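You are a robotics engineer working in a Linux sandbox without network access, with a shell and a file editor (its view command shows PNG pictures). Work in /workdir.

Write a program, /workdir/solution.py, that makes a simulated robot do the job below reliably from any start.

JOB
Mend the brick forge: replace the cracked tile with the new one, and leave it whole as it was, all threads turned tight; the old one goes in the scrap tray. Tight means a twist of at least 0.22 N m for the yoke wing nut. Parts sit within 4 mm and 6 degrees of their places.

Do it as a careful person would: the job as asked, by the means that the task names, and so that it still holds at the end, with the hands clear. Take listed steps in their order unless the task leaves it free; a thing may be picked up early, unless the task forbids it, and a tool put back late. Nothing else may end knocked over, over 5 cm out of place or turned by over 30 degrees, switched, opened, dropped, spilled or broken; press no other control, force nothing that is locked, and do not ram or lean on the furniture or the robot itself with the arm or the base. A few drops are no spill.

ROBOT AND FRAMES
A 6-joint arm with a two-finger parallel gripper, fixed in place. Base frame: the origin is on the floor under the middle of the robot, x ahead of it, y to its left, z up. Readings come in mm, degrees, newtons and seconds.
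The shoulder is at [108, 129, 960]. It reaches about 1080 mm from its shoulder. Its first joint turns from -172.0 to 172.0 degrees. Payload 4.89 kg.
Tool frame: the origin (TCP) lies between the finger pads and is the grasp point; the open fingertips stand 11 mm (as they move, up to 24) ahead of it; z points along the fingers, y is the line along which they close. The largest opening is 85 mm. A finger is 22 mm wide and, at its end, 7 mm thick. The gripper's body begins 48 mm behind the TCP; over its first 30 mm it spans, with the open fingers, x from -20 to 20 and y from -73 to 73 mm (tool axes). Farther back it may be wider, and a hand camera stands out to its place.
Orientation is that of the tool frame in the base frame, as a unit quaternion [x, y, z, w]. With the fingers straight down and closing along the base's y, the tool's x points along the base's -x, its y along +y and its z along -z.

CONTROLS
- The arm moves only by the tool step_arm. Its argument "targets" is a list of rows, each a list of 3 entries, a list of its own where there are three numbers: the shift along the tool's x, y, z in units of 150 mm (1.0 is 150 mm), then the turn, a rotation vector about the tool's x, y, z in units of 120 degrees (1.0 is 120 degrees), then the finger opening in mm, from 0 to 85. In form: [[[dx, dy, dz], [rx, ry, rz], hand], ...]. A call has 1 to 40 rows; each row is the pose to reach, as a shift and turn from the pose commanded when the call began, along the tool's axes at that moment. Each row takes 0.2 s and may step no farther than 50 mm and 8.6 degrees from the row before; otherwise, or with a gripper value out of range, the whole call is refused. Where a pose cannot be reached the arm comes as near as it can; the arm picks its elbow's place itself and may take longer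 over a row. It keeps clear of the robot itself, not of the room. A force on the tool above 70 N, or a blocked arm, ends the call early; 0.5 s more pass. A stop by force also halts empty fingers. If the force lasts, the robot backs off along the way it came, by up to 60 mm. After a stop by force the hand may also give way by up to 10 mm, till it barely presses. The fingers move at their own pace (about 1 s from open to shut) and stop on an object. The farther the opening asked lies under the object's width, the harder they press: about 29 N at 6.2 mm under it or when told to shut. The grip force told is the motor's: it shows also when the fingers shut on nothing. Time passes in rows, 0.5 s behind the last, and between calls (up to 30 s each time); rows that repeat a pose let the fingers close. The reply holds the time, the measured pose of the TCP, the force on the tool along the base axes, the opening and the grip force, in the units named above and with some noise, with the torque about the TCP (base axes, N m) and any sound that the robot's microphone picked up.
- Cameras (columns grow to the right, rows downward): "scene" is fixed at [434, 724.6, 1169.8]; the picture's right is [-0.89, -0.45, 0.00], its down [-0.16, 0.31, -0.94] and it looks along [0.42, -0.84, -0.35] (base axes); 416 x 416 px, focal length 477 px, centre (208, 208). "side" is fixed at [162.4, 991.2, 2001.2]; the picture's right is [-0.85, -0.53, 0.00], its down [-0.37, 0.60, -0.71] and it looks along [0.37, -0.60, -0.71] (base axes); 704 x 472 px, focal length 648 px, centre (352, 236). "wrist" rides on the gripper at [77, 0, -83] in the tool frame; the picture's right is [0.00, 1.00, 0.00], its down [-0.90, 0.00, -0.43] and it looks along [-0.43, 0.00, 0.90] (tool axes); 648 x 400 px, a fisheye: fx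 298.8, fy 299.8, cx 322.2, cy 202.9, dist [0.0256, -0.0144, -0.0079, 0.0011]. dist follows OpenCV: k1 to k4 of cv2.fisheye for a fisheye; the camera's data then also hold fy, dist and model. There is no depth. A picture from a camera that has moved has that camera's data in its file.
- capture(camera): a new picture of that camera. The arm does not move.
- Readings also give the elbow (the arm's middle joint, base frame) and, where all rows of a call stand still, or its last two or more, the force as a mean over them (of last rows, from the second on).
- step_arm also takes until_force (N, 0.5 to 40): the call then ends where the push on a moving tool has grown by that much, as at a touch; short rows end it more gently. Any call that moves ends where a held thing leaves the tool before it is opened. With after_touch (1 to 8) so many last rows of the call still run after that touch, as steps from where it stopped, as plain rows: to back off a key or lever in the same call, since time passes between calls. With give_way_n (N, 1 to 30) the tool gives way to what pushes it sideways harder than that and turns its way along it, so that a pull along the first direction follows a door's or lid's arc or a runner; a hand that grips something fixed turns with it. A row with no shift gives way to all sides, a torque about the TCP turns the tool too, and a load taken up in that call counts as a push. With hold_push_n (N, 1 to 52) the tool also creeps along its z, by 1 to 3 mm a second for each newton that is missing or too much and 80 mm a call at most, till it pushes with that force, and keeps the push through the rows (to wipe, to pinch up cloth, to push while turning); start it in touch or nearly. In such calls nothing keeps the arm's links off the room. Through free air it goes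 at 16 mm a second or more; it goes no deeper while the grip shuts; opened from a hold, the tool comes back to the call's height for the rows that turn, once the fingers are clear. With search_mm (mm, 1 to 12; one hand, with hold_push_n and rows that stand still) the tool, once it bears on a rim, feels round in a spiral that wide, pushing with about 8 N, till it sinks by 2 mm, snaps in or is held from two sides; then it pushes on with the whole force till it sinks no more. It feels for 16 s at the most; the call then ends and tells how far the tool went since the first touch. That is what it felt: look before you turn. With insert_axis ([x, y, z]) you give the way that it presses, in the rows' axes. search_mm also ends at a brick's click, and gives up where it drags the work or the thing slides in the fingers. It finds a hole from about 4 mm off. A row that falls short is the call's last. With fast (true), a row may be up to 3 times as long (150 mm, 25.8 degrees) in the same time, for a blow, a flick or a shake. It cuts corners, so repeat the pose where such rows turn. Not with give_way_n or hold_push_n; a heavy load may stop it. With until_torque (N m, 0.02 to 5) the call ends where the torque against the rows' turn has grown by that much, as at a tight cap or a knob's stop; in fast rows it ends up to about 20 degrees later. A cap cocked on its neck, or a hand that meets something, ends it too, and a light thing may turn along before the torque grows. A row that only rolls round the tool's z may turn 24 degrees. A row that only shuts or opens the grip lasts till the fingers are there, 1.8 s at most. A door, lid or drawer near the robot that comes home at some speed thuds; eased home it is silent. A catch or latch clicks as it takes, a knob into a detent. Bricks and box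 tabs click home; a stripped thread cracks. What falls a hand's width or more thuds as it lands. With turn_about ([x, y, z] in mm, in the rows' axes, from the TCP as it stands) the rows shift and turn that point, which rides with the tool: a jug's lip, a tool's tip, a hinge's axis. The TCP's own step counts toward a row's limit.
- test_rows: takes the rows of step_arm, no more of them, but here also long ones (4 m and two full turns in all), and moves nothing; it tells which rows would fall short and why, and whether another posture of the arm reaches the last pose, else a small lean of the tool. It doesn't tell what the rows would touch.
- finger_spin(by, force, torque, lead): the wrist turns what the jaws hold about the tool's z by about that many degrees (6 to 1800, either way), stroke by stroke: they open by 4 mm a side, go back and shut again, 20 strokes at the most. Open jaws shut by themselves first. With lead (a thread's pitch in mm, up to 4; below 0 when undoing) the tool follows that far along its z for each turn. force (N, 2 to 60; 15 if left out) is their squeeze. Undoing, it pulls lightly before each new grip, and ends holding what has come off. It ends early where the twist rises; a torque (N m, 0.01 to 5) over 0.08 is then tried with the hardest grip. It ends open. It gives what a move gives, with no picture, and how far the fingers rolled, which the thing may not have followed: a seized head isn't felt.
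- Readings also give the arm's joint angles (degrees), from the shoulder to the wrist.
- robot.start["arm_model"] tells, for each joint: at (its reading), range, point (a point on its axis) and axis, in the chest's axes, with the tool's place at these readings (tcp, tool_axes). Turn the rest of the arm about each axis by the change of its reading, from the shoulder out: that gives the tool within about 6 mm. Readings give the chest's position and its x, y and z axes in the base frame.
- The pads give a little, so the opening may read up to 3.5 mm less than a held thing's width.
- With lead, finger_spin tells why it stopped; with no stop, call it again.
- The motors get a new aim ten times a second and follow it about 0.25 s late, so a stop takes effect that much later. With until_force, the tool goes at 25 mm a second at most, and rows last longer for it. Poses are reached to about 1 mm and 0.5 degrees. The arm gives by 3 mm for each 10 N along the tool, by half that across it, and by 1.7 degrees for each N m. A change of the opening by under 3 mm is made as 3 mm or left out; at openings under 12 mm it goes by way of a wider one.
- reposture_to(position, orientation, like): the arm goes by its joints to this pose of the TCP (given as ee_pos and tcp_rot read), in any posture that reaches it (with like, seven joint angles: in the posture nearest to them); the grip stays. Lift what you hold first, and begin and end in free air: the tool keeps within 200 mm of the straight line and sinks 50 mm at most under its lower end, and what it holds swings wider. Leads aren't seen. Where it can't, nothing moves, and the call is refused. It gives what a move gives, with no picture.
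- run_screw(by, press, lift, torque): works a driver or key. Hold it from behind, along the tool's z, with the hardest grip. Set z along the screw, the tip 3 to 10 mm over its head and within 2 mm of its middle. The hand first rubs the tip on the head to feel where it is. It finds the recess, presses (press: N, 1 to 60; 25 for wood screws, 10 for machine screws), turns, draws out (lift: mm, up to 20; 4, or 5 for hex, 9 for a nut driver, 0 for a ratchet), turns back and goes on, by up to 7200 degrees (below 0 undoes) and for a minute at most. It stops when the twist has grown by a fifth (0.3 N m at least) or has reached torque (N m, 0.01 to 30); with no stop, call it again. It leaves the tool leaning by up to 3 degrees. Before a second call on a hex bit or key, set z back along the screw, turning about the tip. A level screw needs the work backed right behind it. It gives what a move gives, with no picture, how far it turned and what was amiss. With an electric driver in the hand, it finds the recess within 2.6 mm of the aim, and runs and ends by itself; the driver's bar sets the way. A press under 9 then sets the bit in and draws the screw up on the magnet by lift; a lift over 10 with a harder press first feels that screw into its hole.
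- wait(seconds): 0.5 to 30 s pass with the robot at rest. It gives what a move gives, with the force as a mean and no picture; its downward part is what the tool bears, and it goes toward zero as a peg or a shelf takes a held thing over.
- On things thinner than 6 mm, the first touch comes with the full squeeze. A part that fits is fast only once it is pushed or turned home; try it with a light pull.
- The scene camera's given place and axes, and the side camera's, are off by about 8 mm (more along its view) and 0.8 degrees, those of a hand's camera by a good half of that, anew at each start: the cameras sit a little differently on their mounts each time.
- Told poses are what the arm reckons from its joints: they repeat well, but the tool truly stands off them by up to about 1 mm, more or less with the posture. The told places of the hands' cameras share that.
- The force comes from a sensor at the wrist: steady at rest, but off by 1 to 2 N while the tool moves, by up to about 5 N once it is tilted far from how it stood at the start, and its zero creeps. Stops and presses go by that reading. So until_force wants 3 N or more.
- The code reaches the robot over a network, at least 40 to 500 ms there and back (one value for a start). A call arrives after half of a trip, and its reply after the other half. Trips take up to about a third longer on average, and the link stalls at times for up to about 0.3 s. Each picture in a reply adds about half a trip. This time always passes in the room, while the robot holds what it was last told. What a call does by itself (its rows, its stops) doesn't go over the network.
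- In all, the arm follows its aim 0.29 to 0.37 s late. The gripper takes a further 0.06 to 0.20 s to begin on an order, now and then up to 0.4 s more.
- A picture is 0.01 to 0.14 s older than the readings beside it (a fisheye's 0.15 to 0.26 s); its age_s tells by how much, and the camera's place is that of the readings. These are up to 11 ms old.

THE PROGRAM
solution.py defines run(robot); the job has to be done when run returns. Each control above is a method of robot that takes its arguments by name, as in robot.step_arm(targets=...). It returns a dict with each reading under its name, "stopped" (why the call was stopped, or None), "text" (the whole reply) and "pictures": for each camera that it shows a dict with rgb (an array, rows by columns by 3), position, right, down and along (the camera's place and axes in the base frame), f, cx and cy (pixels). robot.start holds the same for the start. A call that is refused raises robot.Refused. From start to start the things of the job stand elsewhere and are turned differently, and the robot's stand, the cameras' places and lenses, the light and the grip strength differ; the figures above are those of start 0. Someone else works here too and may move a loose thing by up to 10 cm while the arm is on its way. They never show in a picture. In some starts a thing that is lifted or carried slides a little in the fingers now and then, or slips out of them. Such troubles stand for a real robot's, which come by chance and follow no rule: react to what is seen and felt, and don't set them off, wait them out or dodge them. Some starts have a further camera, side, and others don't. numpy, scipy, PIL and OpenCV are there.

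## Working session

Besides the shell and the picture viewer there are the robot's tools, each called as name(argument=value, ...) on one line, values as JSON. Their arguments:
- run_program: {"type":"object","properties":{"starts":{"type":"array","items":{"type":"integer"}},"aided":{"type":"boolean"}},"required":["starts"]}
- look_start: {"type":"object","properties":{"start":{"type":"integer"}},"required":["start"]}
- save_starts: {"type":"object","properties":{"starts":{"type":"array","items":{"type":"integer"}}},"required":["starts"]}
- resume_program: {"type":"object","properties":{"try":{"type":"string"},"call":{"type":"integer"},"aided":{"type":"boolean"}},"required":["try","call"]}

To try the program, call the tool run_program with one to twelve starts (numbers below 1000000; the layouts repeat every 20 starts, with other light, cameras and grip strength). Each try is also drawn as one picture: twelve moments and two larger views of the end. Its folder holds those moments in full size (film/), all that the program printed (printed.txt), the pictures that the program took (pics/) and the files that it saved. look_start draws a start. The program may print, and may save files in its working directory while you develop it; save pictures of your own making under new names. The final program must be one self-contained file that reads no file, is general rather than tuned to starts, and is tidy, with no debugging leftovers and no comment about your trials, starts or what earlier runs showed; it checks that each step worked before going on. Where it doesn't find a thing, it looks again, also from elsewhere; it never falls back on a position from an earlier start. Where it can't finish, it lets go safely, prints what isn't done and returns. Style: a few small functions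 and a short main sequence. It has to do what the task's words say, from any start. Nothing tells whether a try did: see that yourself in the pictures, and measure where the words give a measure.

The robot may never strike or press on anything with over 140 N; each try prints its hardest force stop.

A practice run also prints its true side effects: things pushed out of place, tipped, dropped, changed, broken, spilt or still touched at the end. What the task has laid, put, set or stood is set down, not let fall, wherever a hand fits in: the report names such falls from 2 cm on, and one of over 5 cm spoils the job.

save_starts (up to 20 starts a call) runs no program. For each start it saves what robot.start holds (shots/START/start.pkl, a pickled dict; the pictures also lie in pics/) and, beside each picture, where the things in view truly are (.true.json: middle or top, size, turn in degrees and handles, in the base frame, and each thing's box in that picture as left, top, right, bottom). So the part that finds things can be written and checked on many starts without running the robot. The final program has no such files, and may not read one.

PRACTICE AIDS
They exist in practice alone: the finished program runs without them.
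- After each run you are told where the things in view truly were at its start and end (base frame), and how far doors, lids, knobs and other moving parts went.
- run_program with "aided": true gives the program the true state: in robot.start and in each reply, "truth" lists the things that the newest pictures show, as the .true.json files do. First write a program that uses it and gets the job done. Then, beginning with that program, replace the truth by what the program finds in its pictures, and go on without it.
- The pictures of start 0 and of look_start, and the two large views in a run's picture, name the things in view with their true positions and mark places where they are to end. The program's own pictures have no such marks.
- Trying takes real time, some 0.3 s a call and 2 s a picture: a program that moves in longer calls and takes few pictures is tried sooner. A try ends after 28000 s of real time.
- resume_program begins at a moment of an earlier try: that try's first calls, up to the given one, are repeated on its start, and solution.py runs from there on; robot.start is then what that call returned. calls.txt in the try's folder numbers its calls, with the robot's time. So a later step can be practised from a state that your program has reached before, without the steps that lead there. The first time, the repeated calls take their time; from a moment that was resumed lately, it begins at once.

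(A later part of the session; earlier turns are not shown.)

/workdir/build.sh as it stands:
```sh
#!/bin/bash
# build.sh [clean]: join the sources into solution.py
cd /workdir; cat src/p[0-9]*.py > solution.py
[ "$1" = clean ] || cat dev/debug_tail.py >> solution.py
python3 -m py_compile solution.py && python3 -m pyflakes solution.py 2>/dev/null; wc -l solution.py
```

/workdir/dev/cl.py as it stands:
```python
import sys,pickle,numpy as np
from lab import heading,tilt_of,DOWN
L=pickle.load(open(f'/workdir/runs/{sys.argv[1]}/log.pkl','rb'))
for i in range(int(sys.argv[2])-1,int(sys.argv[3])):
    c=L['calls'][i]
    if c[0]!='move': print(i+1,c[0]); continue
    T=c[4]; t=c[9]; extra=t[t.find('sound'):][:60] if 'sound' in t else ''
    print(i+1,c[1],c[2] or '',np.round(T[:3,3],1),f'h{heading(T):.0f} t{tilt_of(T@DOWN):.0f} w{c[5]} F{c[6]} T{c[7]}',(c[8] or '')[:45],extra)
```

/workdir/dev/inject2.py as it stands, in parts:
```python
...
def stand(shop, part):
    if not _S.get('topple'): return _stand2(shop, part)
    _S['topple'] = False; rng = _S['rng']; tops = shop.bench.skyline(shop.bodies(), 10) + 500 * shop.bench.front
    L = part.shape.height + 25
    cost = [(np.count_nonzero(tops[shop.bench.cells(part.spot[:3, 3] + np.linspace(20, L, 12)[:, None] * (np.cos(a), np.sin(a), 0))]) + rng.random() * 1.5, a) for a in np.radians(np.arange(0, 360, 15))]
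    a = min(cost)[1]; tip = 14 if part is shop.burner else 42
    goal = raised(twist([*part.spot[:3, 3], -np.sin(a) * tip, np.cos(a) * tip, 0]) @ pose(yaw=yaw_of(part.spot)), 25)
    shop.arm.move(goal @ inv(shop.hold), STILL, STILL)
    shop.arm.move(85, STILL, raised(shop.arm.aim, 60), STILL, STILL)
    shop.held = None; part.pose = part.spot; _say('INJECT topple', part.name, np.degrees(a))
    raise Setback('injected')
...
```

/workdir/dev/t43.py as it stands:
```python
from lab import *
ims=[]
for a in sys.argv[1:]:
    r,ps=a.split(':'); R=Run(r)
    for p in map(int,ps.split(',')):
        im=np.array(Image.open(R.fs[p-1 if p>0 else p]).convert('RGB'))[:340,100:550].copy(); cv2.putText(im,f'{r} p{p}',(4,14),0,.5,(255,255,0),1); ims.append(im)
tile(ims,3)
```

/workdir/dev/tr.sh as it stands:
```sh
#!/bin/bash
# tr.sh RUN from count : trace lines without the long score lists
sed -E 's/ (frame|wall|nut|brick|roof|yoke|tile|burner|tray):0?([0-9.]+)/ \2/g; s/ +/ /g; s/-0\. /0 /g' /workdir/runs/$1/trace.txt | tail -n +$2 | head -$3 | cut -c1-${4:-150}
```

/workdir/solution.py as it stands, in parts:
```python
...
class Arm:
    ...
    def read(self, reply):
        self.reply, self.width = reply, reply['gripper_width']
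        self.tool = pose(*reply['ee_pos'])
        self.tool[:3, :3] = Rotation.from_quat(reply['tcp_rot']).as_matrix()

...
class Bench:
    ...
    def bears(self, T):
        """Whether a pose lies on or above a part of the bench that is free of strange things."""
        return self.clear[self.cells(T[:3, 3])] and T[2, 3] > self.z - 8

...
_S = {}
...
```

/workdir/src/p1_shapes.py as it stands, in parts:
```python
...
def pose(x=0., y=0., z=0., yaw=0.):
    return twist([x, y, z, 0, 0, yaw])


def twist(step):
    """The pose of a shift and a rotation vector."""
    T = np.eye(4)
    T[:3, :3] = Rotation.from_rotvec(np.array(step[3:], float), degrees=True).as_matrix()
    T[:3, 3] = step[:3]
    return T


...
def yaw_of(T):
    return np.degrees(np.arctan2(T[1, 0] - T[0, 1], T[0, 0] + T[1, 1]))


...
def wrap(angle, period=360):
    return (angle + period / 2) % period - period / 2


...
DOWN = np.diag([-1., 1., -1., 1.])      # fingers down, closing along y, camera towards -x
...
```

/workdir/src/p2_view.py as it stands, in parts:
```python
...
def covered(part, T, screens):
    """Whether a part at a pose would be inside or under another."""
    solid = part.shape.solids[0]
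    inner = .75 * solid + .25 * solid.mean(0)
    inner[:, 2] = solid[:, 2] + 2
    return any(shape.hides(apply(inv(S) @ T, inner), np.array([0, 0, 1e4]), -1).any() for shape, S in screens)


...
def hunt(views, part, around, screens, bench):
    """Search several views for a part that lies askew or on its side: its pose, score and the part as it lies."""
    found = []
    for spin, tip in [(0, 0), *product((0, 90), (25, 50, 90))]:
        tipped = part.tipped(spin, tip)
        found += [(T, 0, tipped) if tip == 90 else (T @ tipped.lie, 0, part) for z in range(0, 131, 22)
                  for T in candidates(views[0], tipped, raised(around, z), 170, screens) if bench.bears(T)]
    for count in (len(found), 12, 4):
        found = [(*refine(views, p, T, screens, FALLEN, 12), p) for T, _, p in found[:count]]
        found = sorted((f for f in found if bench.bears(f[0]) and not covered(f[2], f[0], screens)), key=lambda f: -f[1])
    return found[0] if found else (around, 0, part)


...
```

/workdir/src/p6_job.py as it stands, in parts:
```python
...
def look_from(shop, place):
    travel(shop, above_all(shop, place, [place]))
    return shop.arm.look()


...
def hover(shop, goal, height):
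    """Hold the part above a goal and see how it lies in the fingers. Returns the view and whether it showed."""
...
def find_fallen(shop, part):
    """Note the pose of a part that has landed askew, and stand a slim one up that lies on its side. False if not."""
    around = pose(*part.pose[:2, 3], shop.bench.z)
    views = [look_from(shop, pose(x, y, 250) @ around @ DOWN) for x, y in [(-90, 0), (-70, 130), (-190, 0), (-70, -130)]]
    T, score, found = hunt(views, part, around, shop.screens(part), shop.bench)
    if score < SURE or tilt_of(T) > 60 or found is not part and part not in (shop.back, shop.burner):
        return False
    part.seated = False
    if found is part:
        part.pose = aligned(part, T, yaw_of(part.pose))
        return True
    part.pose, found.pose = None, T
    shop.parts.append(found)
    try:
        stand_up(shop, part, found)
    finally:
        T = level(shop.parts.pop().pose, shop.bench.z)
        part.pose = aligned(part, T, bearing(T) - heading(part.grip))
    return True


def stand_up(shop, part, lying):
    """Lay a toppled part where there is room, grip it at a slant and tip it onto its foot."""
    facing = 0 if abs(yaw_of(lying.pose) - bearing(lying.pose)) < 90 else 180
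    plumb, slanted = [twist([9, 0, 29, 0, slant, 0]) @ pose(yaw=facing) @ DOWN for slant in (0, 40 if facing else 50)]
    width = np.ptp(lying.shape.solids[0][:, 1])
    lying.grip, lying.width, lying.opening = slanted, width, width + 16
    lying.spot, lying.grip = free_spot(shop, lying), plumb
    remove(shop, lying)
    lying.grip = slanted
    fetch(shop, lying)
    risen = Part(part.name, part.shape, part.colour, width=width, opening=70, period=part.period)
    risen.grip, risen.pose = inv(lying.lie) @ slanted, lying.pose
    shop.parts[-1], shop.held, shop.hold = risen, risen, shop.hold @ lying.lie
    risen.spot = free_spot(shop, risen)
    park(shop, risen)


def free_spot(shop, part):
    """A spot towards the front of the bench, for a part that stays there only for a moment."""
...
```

View /tmp/a.png

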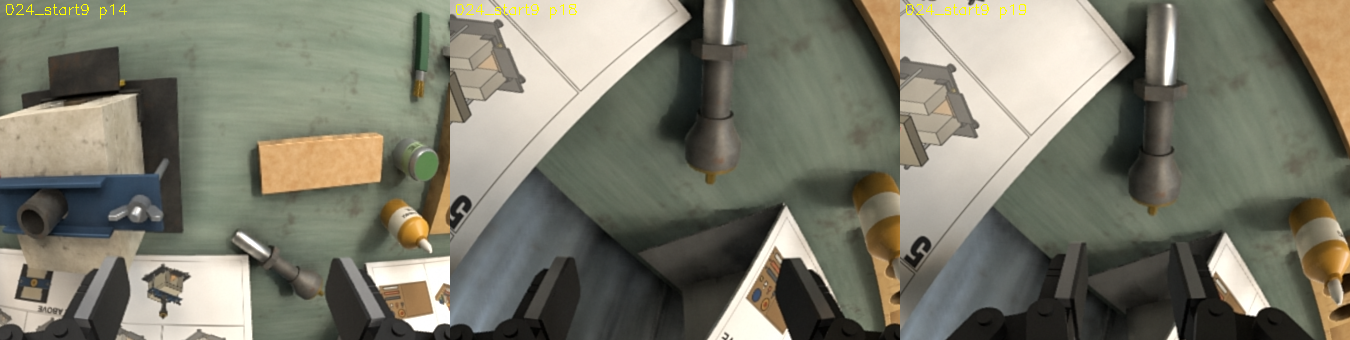

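```bash
cd /workdir && python3 - <<'EOF'
import re
def sub(f,a,b):
    s=open(f).read(); assert s.count(a)==1,(f,a,s.count(a)); open(f,'w').write(s.replace(a,b))
P1,P2,P5,P6=['src/'+n for n in ('p1_shapes.py','p2_view.py','p5_shop.py','p6_job.py')]
sub(P6,"""    plumb, slanted = [twist([9, 0, 29, 0, slant, 0]) @ pose(yaw=facing) @ DOWN for slant in (0, 40 if facing else 50)]
""","""    plumb = pose(0, 0, 29, facing) @ DOWN
    slanted = twist([7, 0, 29, 0, 40 if facing else 50, 0]) @ pose(yaw=facing) @ DOWN
""")
sub(P6,"""    views = [look_from(shop, pose(x, y, 250) @ around @ DOWN) for x, y in [(-90, 0), (-70, 130), (-190, 0), (-70, -130)]]
""","""    places = [pose(x, y, 250) @ around @ DOWN for x, y in [(-90, 0), (-70, 130), (-190, 0), (-70, -130)]]
    views = [look_from(shop, place) for place in places]
""")
sub(P2,"""        found = sorted((f for f in found if bench.bears(f[0]) and not covered(f[2], f[0], screens)), key=lambda f: -f[1])
""","""        found = [(T, score, p) for T, score, p in found if bench.bears(T) and not covered(p, T, screens)]
        found.sort(key=lambda f: -f[1])
""")
sub('dev/inject2.py',"for a in np.radians(np.arange(0, 360, 15))]","for a in np.radians(np.arange(0, 360, 15) if part is shop.burner else yaw_of(part.spot) + np.arange(0, 360, 90))]")
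sub('dev/inject2.py',"tip = 14 if part is shop.burner else 42","tip = 14 if part is shop.burner else 44 if abs(wrap(np.degrees(a) - yaw_of(part.spot), 180)) < 45 else 54")
sub('dev/inject2.py',"yaw_of(part.spot)), 25)","yaw_of(part.spot)), 22)")
sub('dev/inject2.py',"    _S['topple'] = False; rng","    _S['topple'] = False\n    if part is shop.back: old = part.spot; part.spot = free_spot(shop, part); hover(shop, part.spot, 90)\n    rng")
sub('dev/inject2.py',"shop.held = None; part.pose = part.spot;","shop.held = None; part.pose = part.spot; part.spot = old if part is shop.back else part.spot;")
EOF
./build.sh; cat dev/inject2.py >> solution.py; echo "TOPPLE, LAST = ('back brick',), 'back brick'" >> solution.py; awk 'length>120' src/*.py
```

```text
1297 solution.py
```

run_program(starts=[2,3,11,19], aided=true)

```text
start 2: the program ran to its end; ended at 607 s after 253 calls; force stops 0; side effects: none; picture: runs/025_start2/film.png
truly, at the start (base frame, mm): brick forge frame middle [729.0, -10.0, 818.0], turned -122.0 degrees; new tile middle [779.0, 224.0, 750.0], turned -6.0 degrees; stepped wall brick middle [724.0, -52.0, 806.0], turned -122.0 degrees; stepped wall brick middle [765.0, 14.0, 806.0], turned 58.0 degrees; back brick middle [795.0, -50.0, 815.0], turned -122.0 degrees; roof brick middle [744.0, -19.0, 876.0], turned -122.0 degrees; clamp yoke middle [744.0, -19.0, 879.0], turned -122.0 degrees; gas burner tube middle [744.0, -19.0, 935.0], turned -122.0 degrees; yoke wing nut middle [786.0, 49.0, 886.0], turned -122.0 degrees; yoke wing nut middle [702.0, -87.0, 886.0], turned -122.0 degrees; cracked tile middle [744.0, -19.0, 776.0], turned -122.0 degrees; scrap tray top [810.0, -235.0, 744.0], turned -90.0 degrees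; door middle [49.0, -596.0, 999.0], turned to 0.0 degrees (shut 0.0, open 100.0)
truly, at the end (base frame, mm): brick forge frame middle [729.0, -10.0, 818.0], turned -122.0 degrees; new tile middle [779.0, 224.0, 750.0], turned -6.0 degrees; stepped wall brick middle [724.0, -52.0, 806.0], turned -122.0 degrees; stepped wall brick middle [765.0, 14.0, 806.0], turned 58.0 degrees; back brick middle [856.0, 134.0, 769.0], turned 149.0 degrees; roof brick middle [903.0, 245.0, 770.0], turned -15.0 degrees; clamp yoke middle [657.0, -219.0, 749.0], turned 90.0 degrees; gas burner tube middle [888.0, 61.0, 821.0], turned -90.0 degrees; yoke wing nut middle [720.0, 286.0, 751.0], turned 32.0 degrees; yoke wing nut middle [672.0, 309.0, 751.0], turned 76.0 degrees; cracked tile middle [744.0, -19.0, 776.0], turned -122.0 degrees; scrap tray top [810.0, -235.0, 744.0], turned -90.0 degrees
truly, parts that move: door turns from 0 (shut) to 100 (open) degrees: 0 at the start, 0 to 0 on the way, 0 at the end
Trying again: injected.
Stopped: test stop. Not done: remove the back brick, remove the right wall, remove the left wall, remove the cracked tile, install the new tile, install the left wall, install the right wall, install the back brick, install the roof, install the yoke, install the left wing nut, install the right wing nut, clamp the yoke, install

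start 3: the program ran to its end; ended at 461 s after 212 calls; force stops 0; side effects: none; picture: runs/025_start3/film.png
truly, at the start (base frame, mm): brick forge frame middle [793.0, -20.0, 818.0], turned -76.0 degrees; new tile middle [761.0, 174.0, 750.0], turned -98.0 degrees; stepped wall brick middle [819.0, -53.0, 806.0], turned -76.0 degrees; stepped wall brick middle [801.0, 22.0, 806.0], turned 104.0 degrees; roof brick middle [810.0, -15.0, 876.0], turned -76.0 degrees; clamp yoke middle [810.0, -15.0, 879.0], turned -76.0 degrees; gas burner tube middle [810.0, -15.0, 935.0], turned -76.0 degrees; yoke wing nut middle [791.0, 62.0, 886.0], turned -76.0 degrees; yoke wing nut middle [829.0, -93.0, 886.0], turned -76.0 degrees; cracked tile middle [810.0, -15.0, 776.0], turned -76.0 degrees; scrap tray top [810.0, -285.0, 744.0], turned -90.0 degrees
truly, at the end (base frame, mm): brick forge frame middle [793.0, -20.0, 818.0], turned -76.0 degrees; new tile middle [761.0, 174.0, 750.0], turned -98.0 degrees; stepped wall brick middle [819.0, -53.0, 806.0], turned -76.0 degrees; stepped wall brick middle [801.0, 22.0, 806.0], turned 104.0 degrees; roof brick middle [810.0, -15.0, 876.0], turned -76.0 degrees; clamp yoke middle [810.0, -15.0, 879.0], turned -76.0 degrees; gas burner tube middle [802.0, 143.0, 774.0], turned 74.0 degrees; yoke wing nut middle [791.0, 62.0, 886.0], turned -76.0 degrees; yoke wing nut middle [829.0, -93.0, 886.0], turned -76.0 degrees; cracked tile middle [810.0, -15.0, 776.0], turned -76.0 degrees; scrap tray top [810.0, -285.0, 744.0], turned -90.0 degrees
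Trying again: the burner is not in the fingers.
Trying again: the fingers met something on their way to the burner.
Trying again: the fingers met something on their way to the burner.
Trying again: the fingers met something on their way to the burner.
Trying again: the fingers met something on their way to the burner.
Trying again: the fingers met something on their way to the burner.
Stopped: could not remove the burner. Not done: remove the burner, remove the right wing nut, remove the left wing nut, remove the yoke, remove the roof, remove the back brick, remove the right wall, remove the left wall, remove the cracked tile, install the new tile, install the left wall, install the right wall, install the back brick, install

start 11: the program ran to its end; ended at 566 s after 253 calls; force stops 0; side effects: none; picture: runs/025_start11/film.png
truly, at the start (base frame, mm): brick forge frame middle [837.0, -17.0, 818.0], turned -106.0 degrees; new tile middle [823.0, 228.0, 750.0], turned 90.0 degrees; stepped wall brick middle [843.0, -60.0, 806.0], turned -106.0 degrees; stepped wall brick middle [865.0, 15.0, 806.0], turned 74.0 degrees; roof brick middle [854.0, -22.0, 876.0], turned -106.0 degrees; clamp yoke middle [854.0, -22.0, 879.0], turned -106.0 degrees; gas burner tube middle [854.0, -22.0, 935.0], turned -106.0 degrees; yoke wing nut middle [876.0, 55.0, 886.0], turned -106.0 degrees; yoke wing nut middle [832.0, -99.0, 886.0], turned -106.0 degrees; cracked tile middle [854.0, -22.0, 776.0], turned -106.0 degrees; scrap tray top [810.0, -235.0, 744.0], turned -90.0 degrees
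truly, at the end (base frame, mm): brick forge frame middle [837.0, -17.0, 818.0], turned -106.0 degrees; new tile middle [823.0, 228.0, 750.0], turned 90.0 degrees; stepped wall brick middle [843.0, -60.0, 806.0], turned -106.0 degrees; stepped wall brick middle [865.0, 15.0, 806.0], turned 74.0 degrees; back brick middle [669.0, -175.0, 769.0], turned 180.0 degrees; roof brick middle [695.0, 122.0, 770.0], turned -90.0 degrees; clamp yoke middle [678.0, -47.0, 749.0], turned -105.0 degrees; gas burner tube middle [758.0, -134.0, 821.0], turned -90.0 degrees; yoke wing nut middle [942.0, -159.0, 751.0], turned 0.0 degrees; yoke wing nut middle [638.0, 17.0, 751.0], turned 1.0 degrees; cracked tile middle [854.0, -22.0, 776.0], turned -106.0 degrees; scrap tray top [810.0, -235.0, 744.0], turned -90.0 degrees
Trying again: injected.
Stopped: test stop. Not done: remove the back brick, remove the right wall, remove the left wall, remove the cracked tile, install the new tile, install the left wall, install the right wall, install the back brick, install the roof, install the yoke, install the left wing nut, install the right wing nut, clamp the yoke, install

start 19: the program ran to its end; ended at 635 s after 259 calls; force stops 0; side effects: none; picture: runs/025_start19/film.png
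truly, at the start (base frame, mm): brick forge frame middle [864.0, -60.0, 818.0], turned -61.0 degrees; new tile middle [838.0, 198.0, 750.0], turned 21.0 degrees; stepped wall brick middle [898.0, -85.0, 806.0], turned -61.0 degrees; stepped wall brick middle [860.0, -17.0, 806.0], turned 119.0 degrees; back brick middle [932.0, -22.0, 815.0], turned -61.0 degrees; roof brick middle [879.0, -51.0, 876.0], turned -61.0 degrees; clamp yoke middle [879.0, -51.0, 879.0], turned -61.0 degrees; gas burner tube middle [879.0, -51.0, 935.0], turned -61.0 degrees; yoke wing nut middle [840.0, 19.0, 886.0], turned -61.0 degrees; yoke wing nut middle [918.0, -121.0, 886.0], turned -61.0 degrees; cracked tile middle [879.0, -51.0, 776.0], turned -61.0 degrees; scrap tray top [860.0, -285.0, 744.0], turned -90.0 degrees
truly, at the end (base frame, mm): brick forge frame middle [864.0, -60.0, 818.0], turned -61.0 degrees; new tile middle [838.0, 198.0, 750.0], turned 21.0 degrees; stepped wall brick middle [898.0, -85.0, 806.0], turned -61.0 degrees; stepped wall brick middle [860.0, -17.0, 806.0], turned 119.0 degrees; back brick middle [799.0, -188.0, 769.0], turned 16.0 degrees; roof brick middle [743.0, 109.0, 770.0], turned -165.0 degrees; clamp yoke middle [712.0, -149.0, 749.0], turned 90.0 degrees; gas burner tube middle [719.0, -285.0, 821.0], turned -90.0 degrees; yoke wing nut middle [711.0, -12.0, 751.0], turned 46.0 degrees; yoke wing nut middle [919.0, 180.0, 751.0], turned 121.0 degrees; cracked tile middle [879.0, -51.0, 776.0], turned -61.0 degrees; scrap tray top [860.0, -285.0, 744.0], turned -90.0 degrees
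Trying again: injected.
Stopped: test stop. Not done: remove the back brick, remove the right wall, remove the left wall, remove the cracked tile, install the new tile, install the left wall, install the right wall, install the back brick, install the roof, install the yoke, install the left wing nut, install the right wing nut, clamp the yoke, install
```

```bash
cd /workdir/dev; ./tr.sh 025_start3 2 40 170 | sed -E 's/( \.[0-9]+){6,}/ .../' | grep -v " NO " | head -9; python3 cl.py 025_start3 20 25 | cut -c1-160; python3 cl.py 025_start3 58 62 | cut -c1-140;  grep -h -A2 -B1 "INJECT" ../runs/025_start{2,11}/trace.txt | cut -c1-130; n=$(grep INJECT ../runs/025_start2/trace.txt | sed -E 's/.* c([0-9]+) .*/\1/'); python3 cl.py 025_start2 $((n-2)) $n; p=$(grep INJECT ../runs/025_start2/trace.txt | sed -E 's/.* p([0-9]+)\].*/\1/'); python3 t43.py 025_start3:8,17,18 025_start2:$((p+1))
```

```text
[39s c15 p7] see burner ... moved[-0.6 -0.1 0 0 ] seat[-0.9 0 0 0. ] frame[ 0.2 -0.1 0. 0 ]
[57s c23 p7] !! stopped in row 12: the held thing left the tool; the commanded pose is now the measured one | time: 56.7 ee_pos: [825.8, 249.7, 962.3] tcp_rot: [0.0, 1.0,
[60s c25 p7] >> Trying again: the burner is not in the fingers.
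[95s c53 p16] HUNT [802.6 144.7 752.7] -106 4 0.9 False 42.0
[128s c56 p17] see burner .82 .87 .65 .41 moved[ 0.3 0. 0 -0.3]
[134s c60 p18] see burner .72 .74 .46 .72 moved[-0.4 -0.1 0 0.2]
[139s c62 p18] >> Trying again: the fingers met something on their way to the burner.
[176s c90 p27] HUNT [802.8 145.3 753. ] -106 4 0.87 False 42.0
[208s c93 p28] see burner .76 .87 .51 .40 moved[ 1.1 -0.4 0. -0.2]
20 2  [809.5 -14.6 985.2] h14 t0 w41.6 F[-0.5, -0.6, 0.7] T[0.1, -0.07, 0.01]  
21 13 {'until_force': 18} [ 809.8  -14.5 1044.8] h14 t0 w41.6 F[-0.7, -0.4, -3.0] T[0.07, -0.1, -0.02]  
22 2  [ 809.3  -14.6 1065.4] h14 t0 w41.6 F[-0.6, -0.8, -3.5] T[0.12, -0.08, -0.01]  
23 13  [825.8 249.7 962.3] h0 t0 w1.6 F[-0.3, -0.3, 1.1] T[0.06, -0.06, 0.0] stopped in row 12: the held thing left the to 
24 3  [825.9 249.7 962.2] h0 t0 w0.0 F[-0.4, -0.4, 0.7] T[0.07, -0.08, 0.0]  
25 2  [825.9 249.7 962.2] h0 t0 w70.4 F[-0.6, -0.5, 0.5] T[0.07, -0.1, 0.0]  
58 1  [809.5 168.8 905.1] h74 t0 w36.5 F[-0.7, -0.7, 0.7] T[0.11, -0.1, 0.01]  
59 6  [802.1 144.  859.7] h74 t0 w36.5 F[-0.8, -0.6, 0.6] T[0.1, -0.13, 0.0]  
60 look
61 17 {'until_force': 8} [802.5 143.2 811.7] h74 t1 w36.5 F[-0.7, -0.9, 0.4] T[0.13, -0.1, 0.01] stopped in row 13: the force on the tool ch
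62 1  [802.3 144.1 841.8] h74 t0 w36.5 F[-0.7, -0.3, 0.0] T[0.05, -0.11, 0.0]  
[552s c227 p24] hover back brick [99.] hold[-1.  -0.6  0.7 -0.3  1.4  0.5]
[558s c229 p24] INJECT topple back brick 105.00000000000001
[558s c229 p24] >> Trying again: injected.
[564s c233 p25] see back brick brick:0.34 brick:0.35 brick:0.36 brick:0.37 brick:0.94 brick:0.95 brick:0.94 moved[-8.  -6.  -0.   
--
[516s c227 p24] hover back brick [100.] hold[-0.9 -0.6 -0.2 -0.1  1.4  0.3]
[522s c229 p24] INJECT topple back brick 90.00000000000001
[522s c229 p24] >> Trying again: injected.
[527s c233 p25] see back brick brick:0.95 moved[-7.5  1.1 -0.   1.5]
227 look
228 8  [644.4 181.  804. ] h16 t44 w28.1 F[-2.8, -0.3, 4.2] T[0.52, -0.12, 0.24]  
229 6  [644.3 180.7 863.2] h16 t44 w85.0 F[-2.1, -0.3, 3.9] T[0.43, -0.07, 0.17]  
```

View /tmp/a.png

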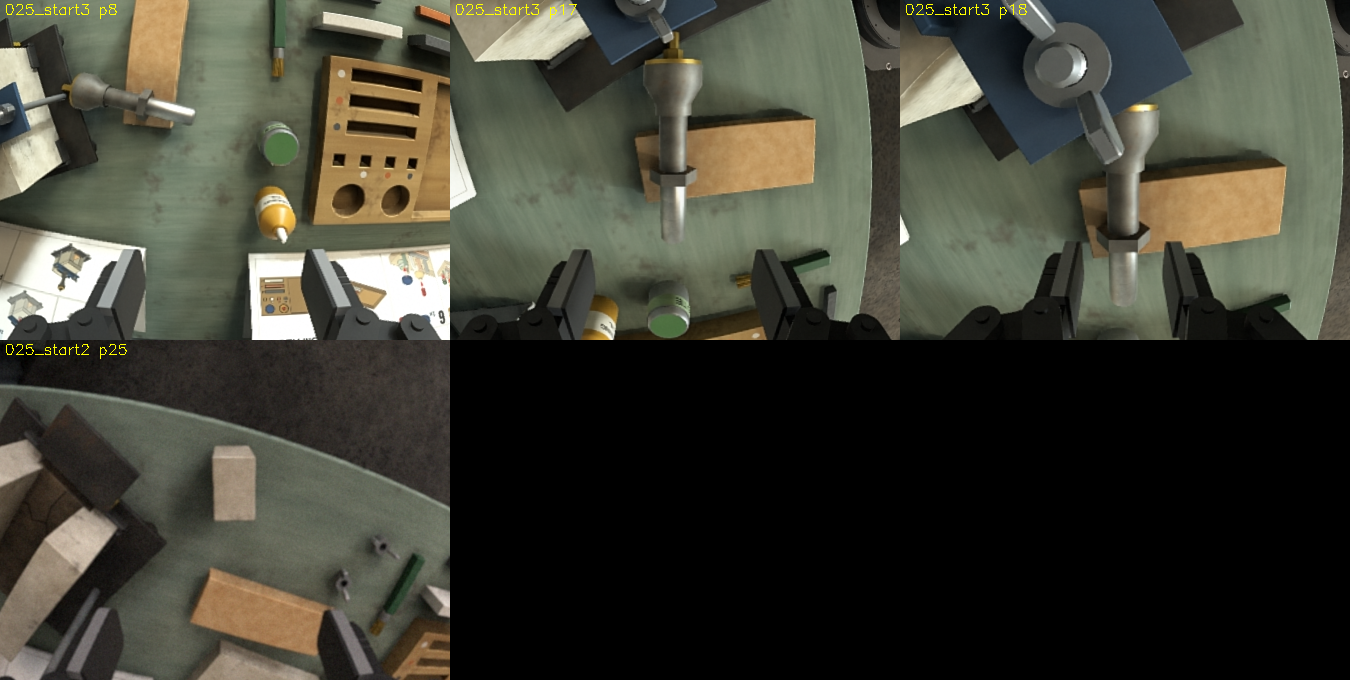

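```bash
cd /workdir; ls; ls src; wc -l src/*; cat build.sh
```

```text
__pycache__
build.sh
dev
lst.py
pics
runs
shots
solution.py
src
start0
p1_shapes.py
p2_view.py
p3_arm.py
p4_bench.py
p5_shop.py
p6_job.py
  197 src/p1_shapes.py
  247 src/p2_view.py
   88 src/p3_arm.py
   71 src/p4_bench.py
  137 src/p5_shop.py
  479 src/p6_job.py
 1219 total
#!/bin/bash
# build.sh [clean]: join the sources into solution.py
cd /workdir; cat src/p[0-9]*.py > solution.py
[ "$1" = clean ] || cat dev/debug_tail.py >> solution.py
python3 -m py_compile solution.py && python3 -m pyflakes solution.py 2>/dev/null; wc -l solution.py
```

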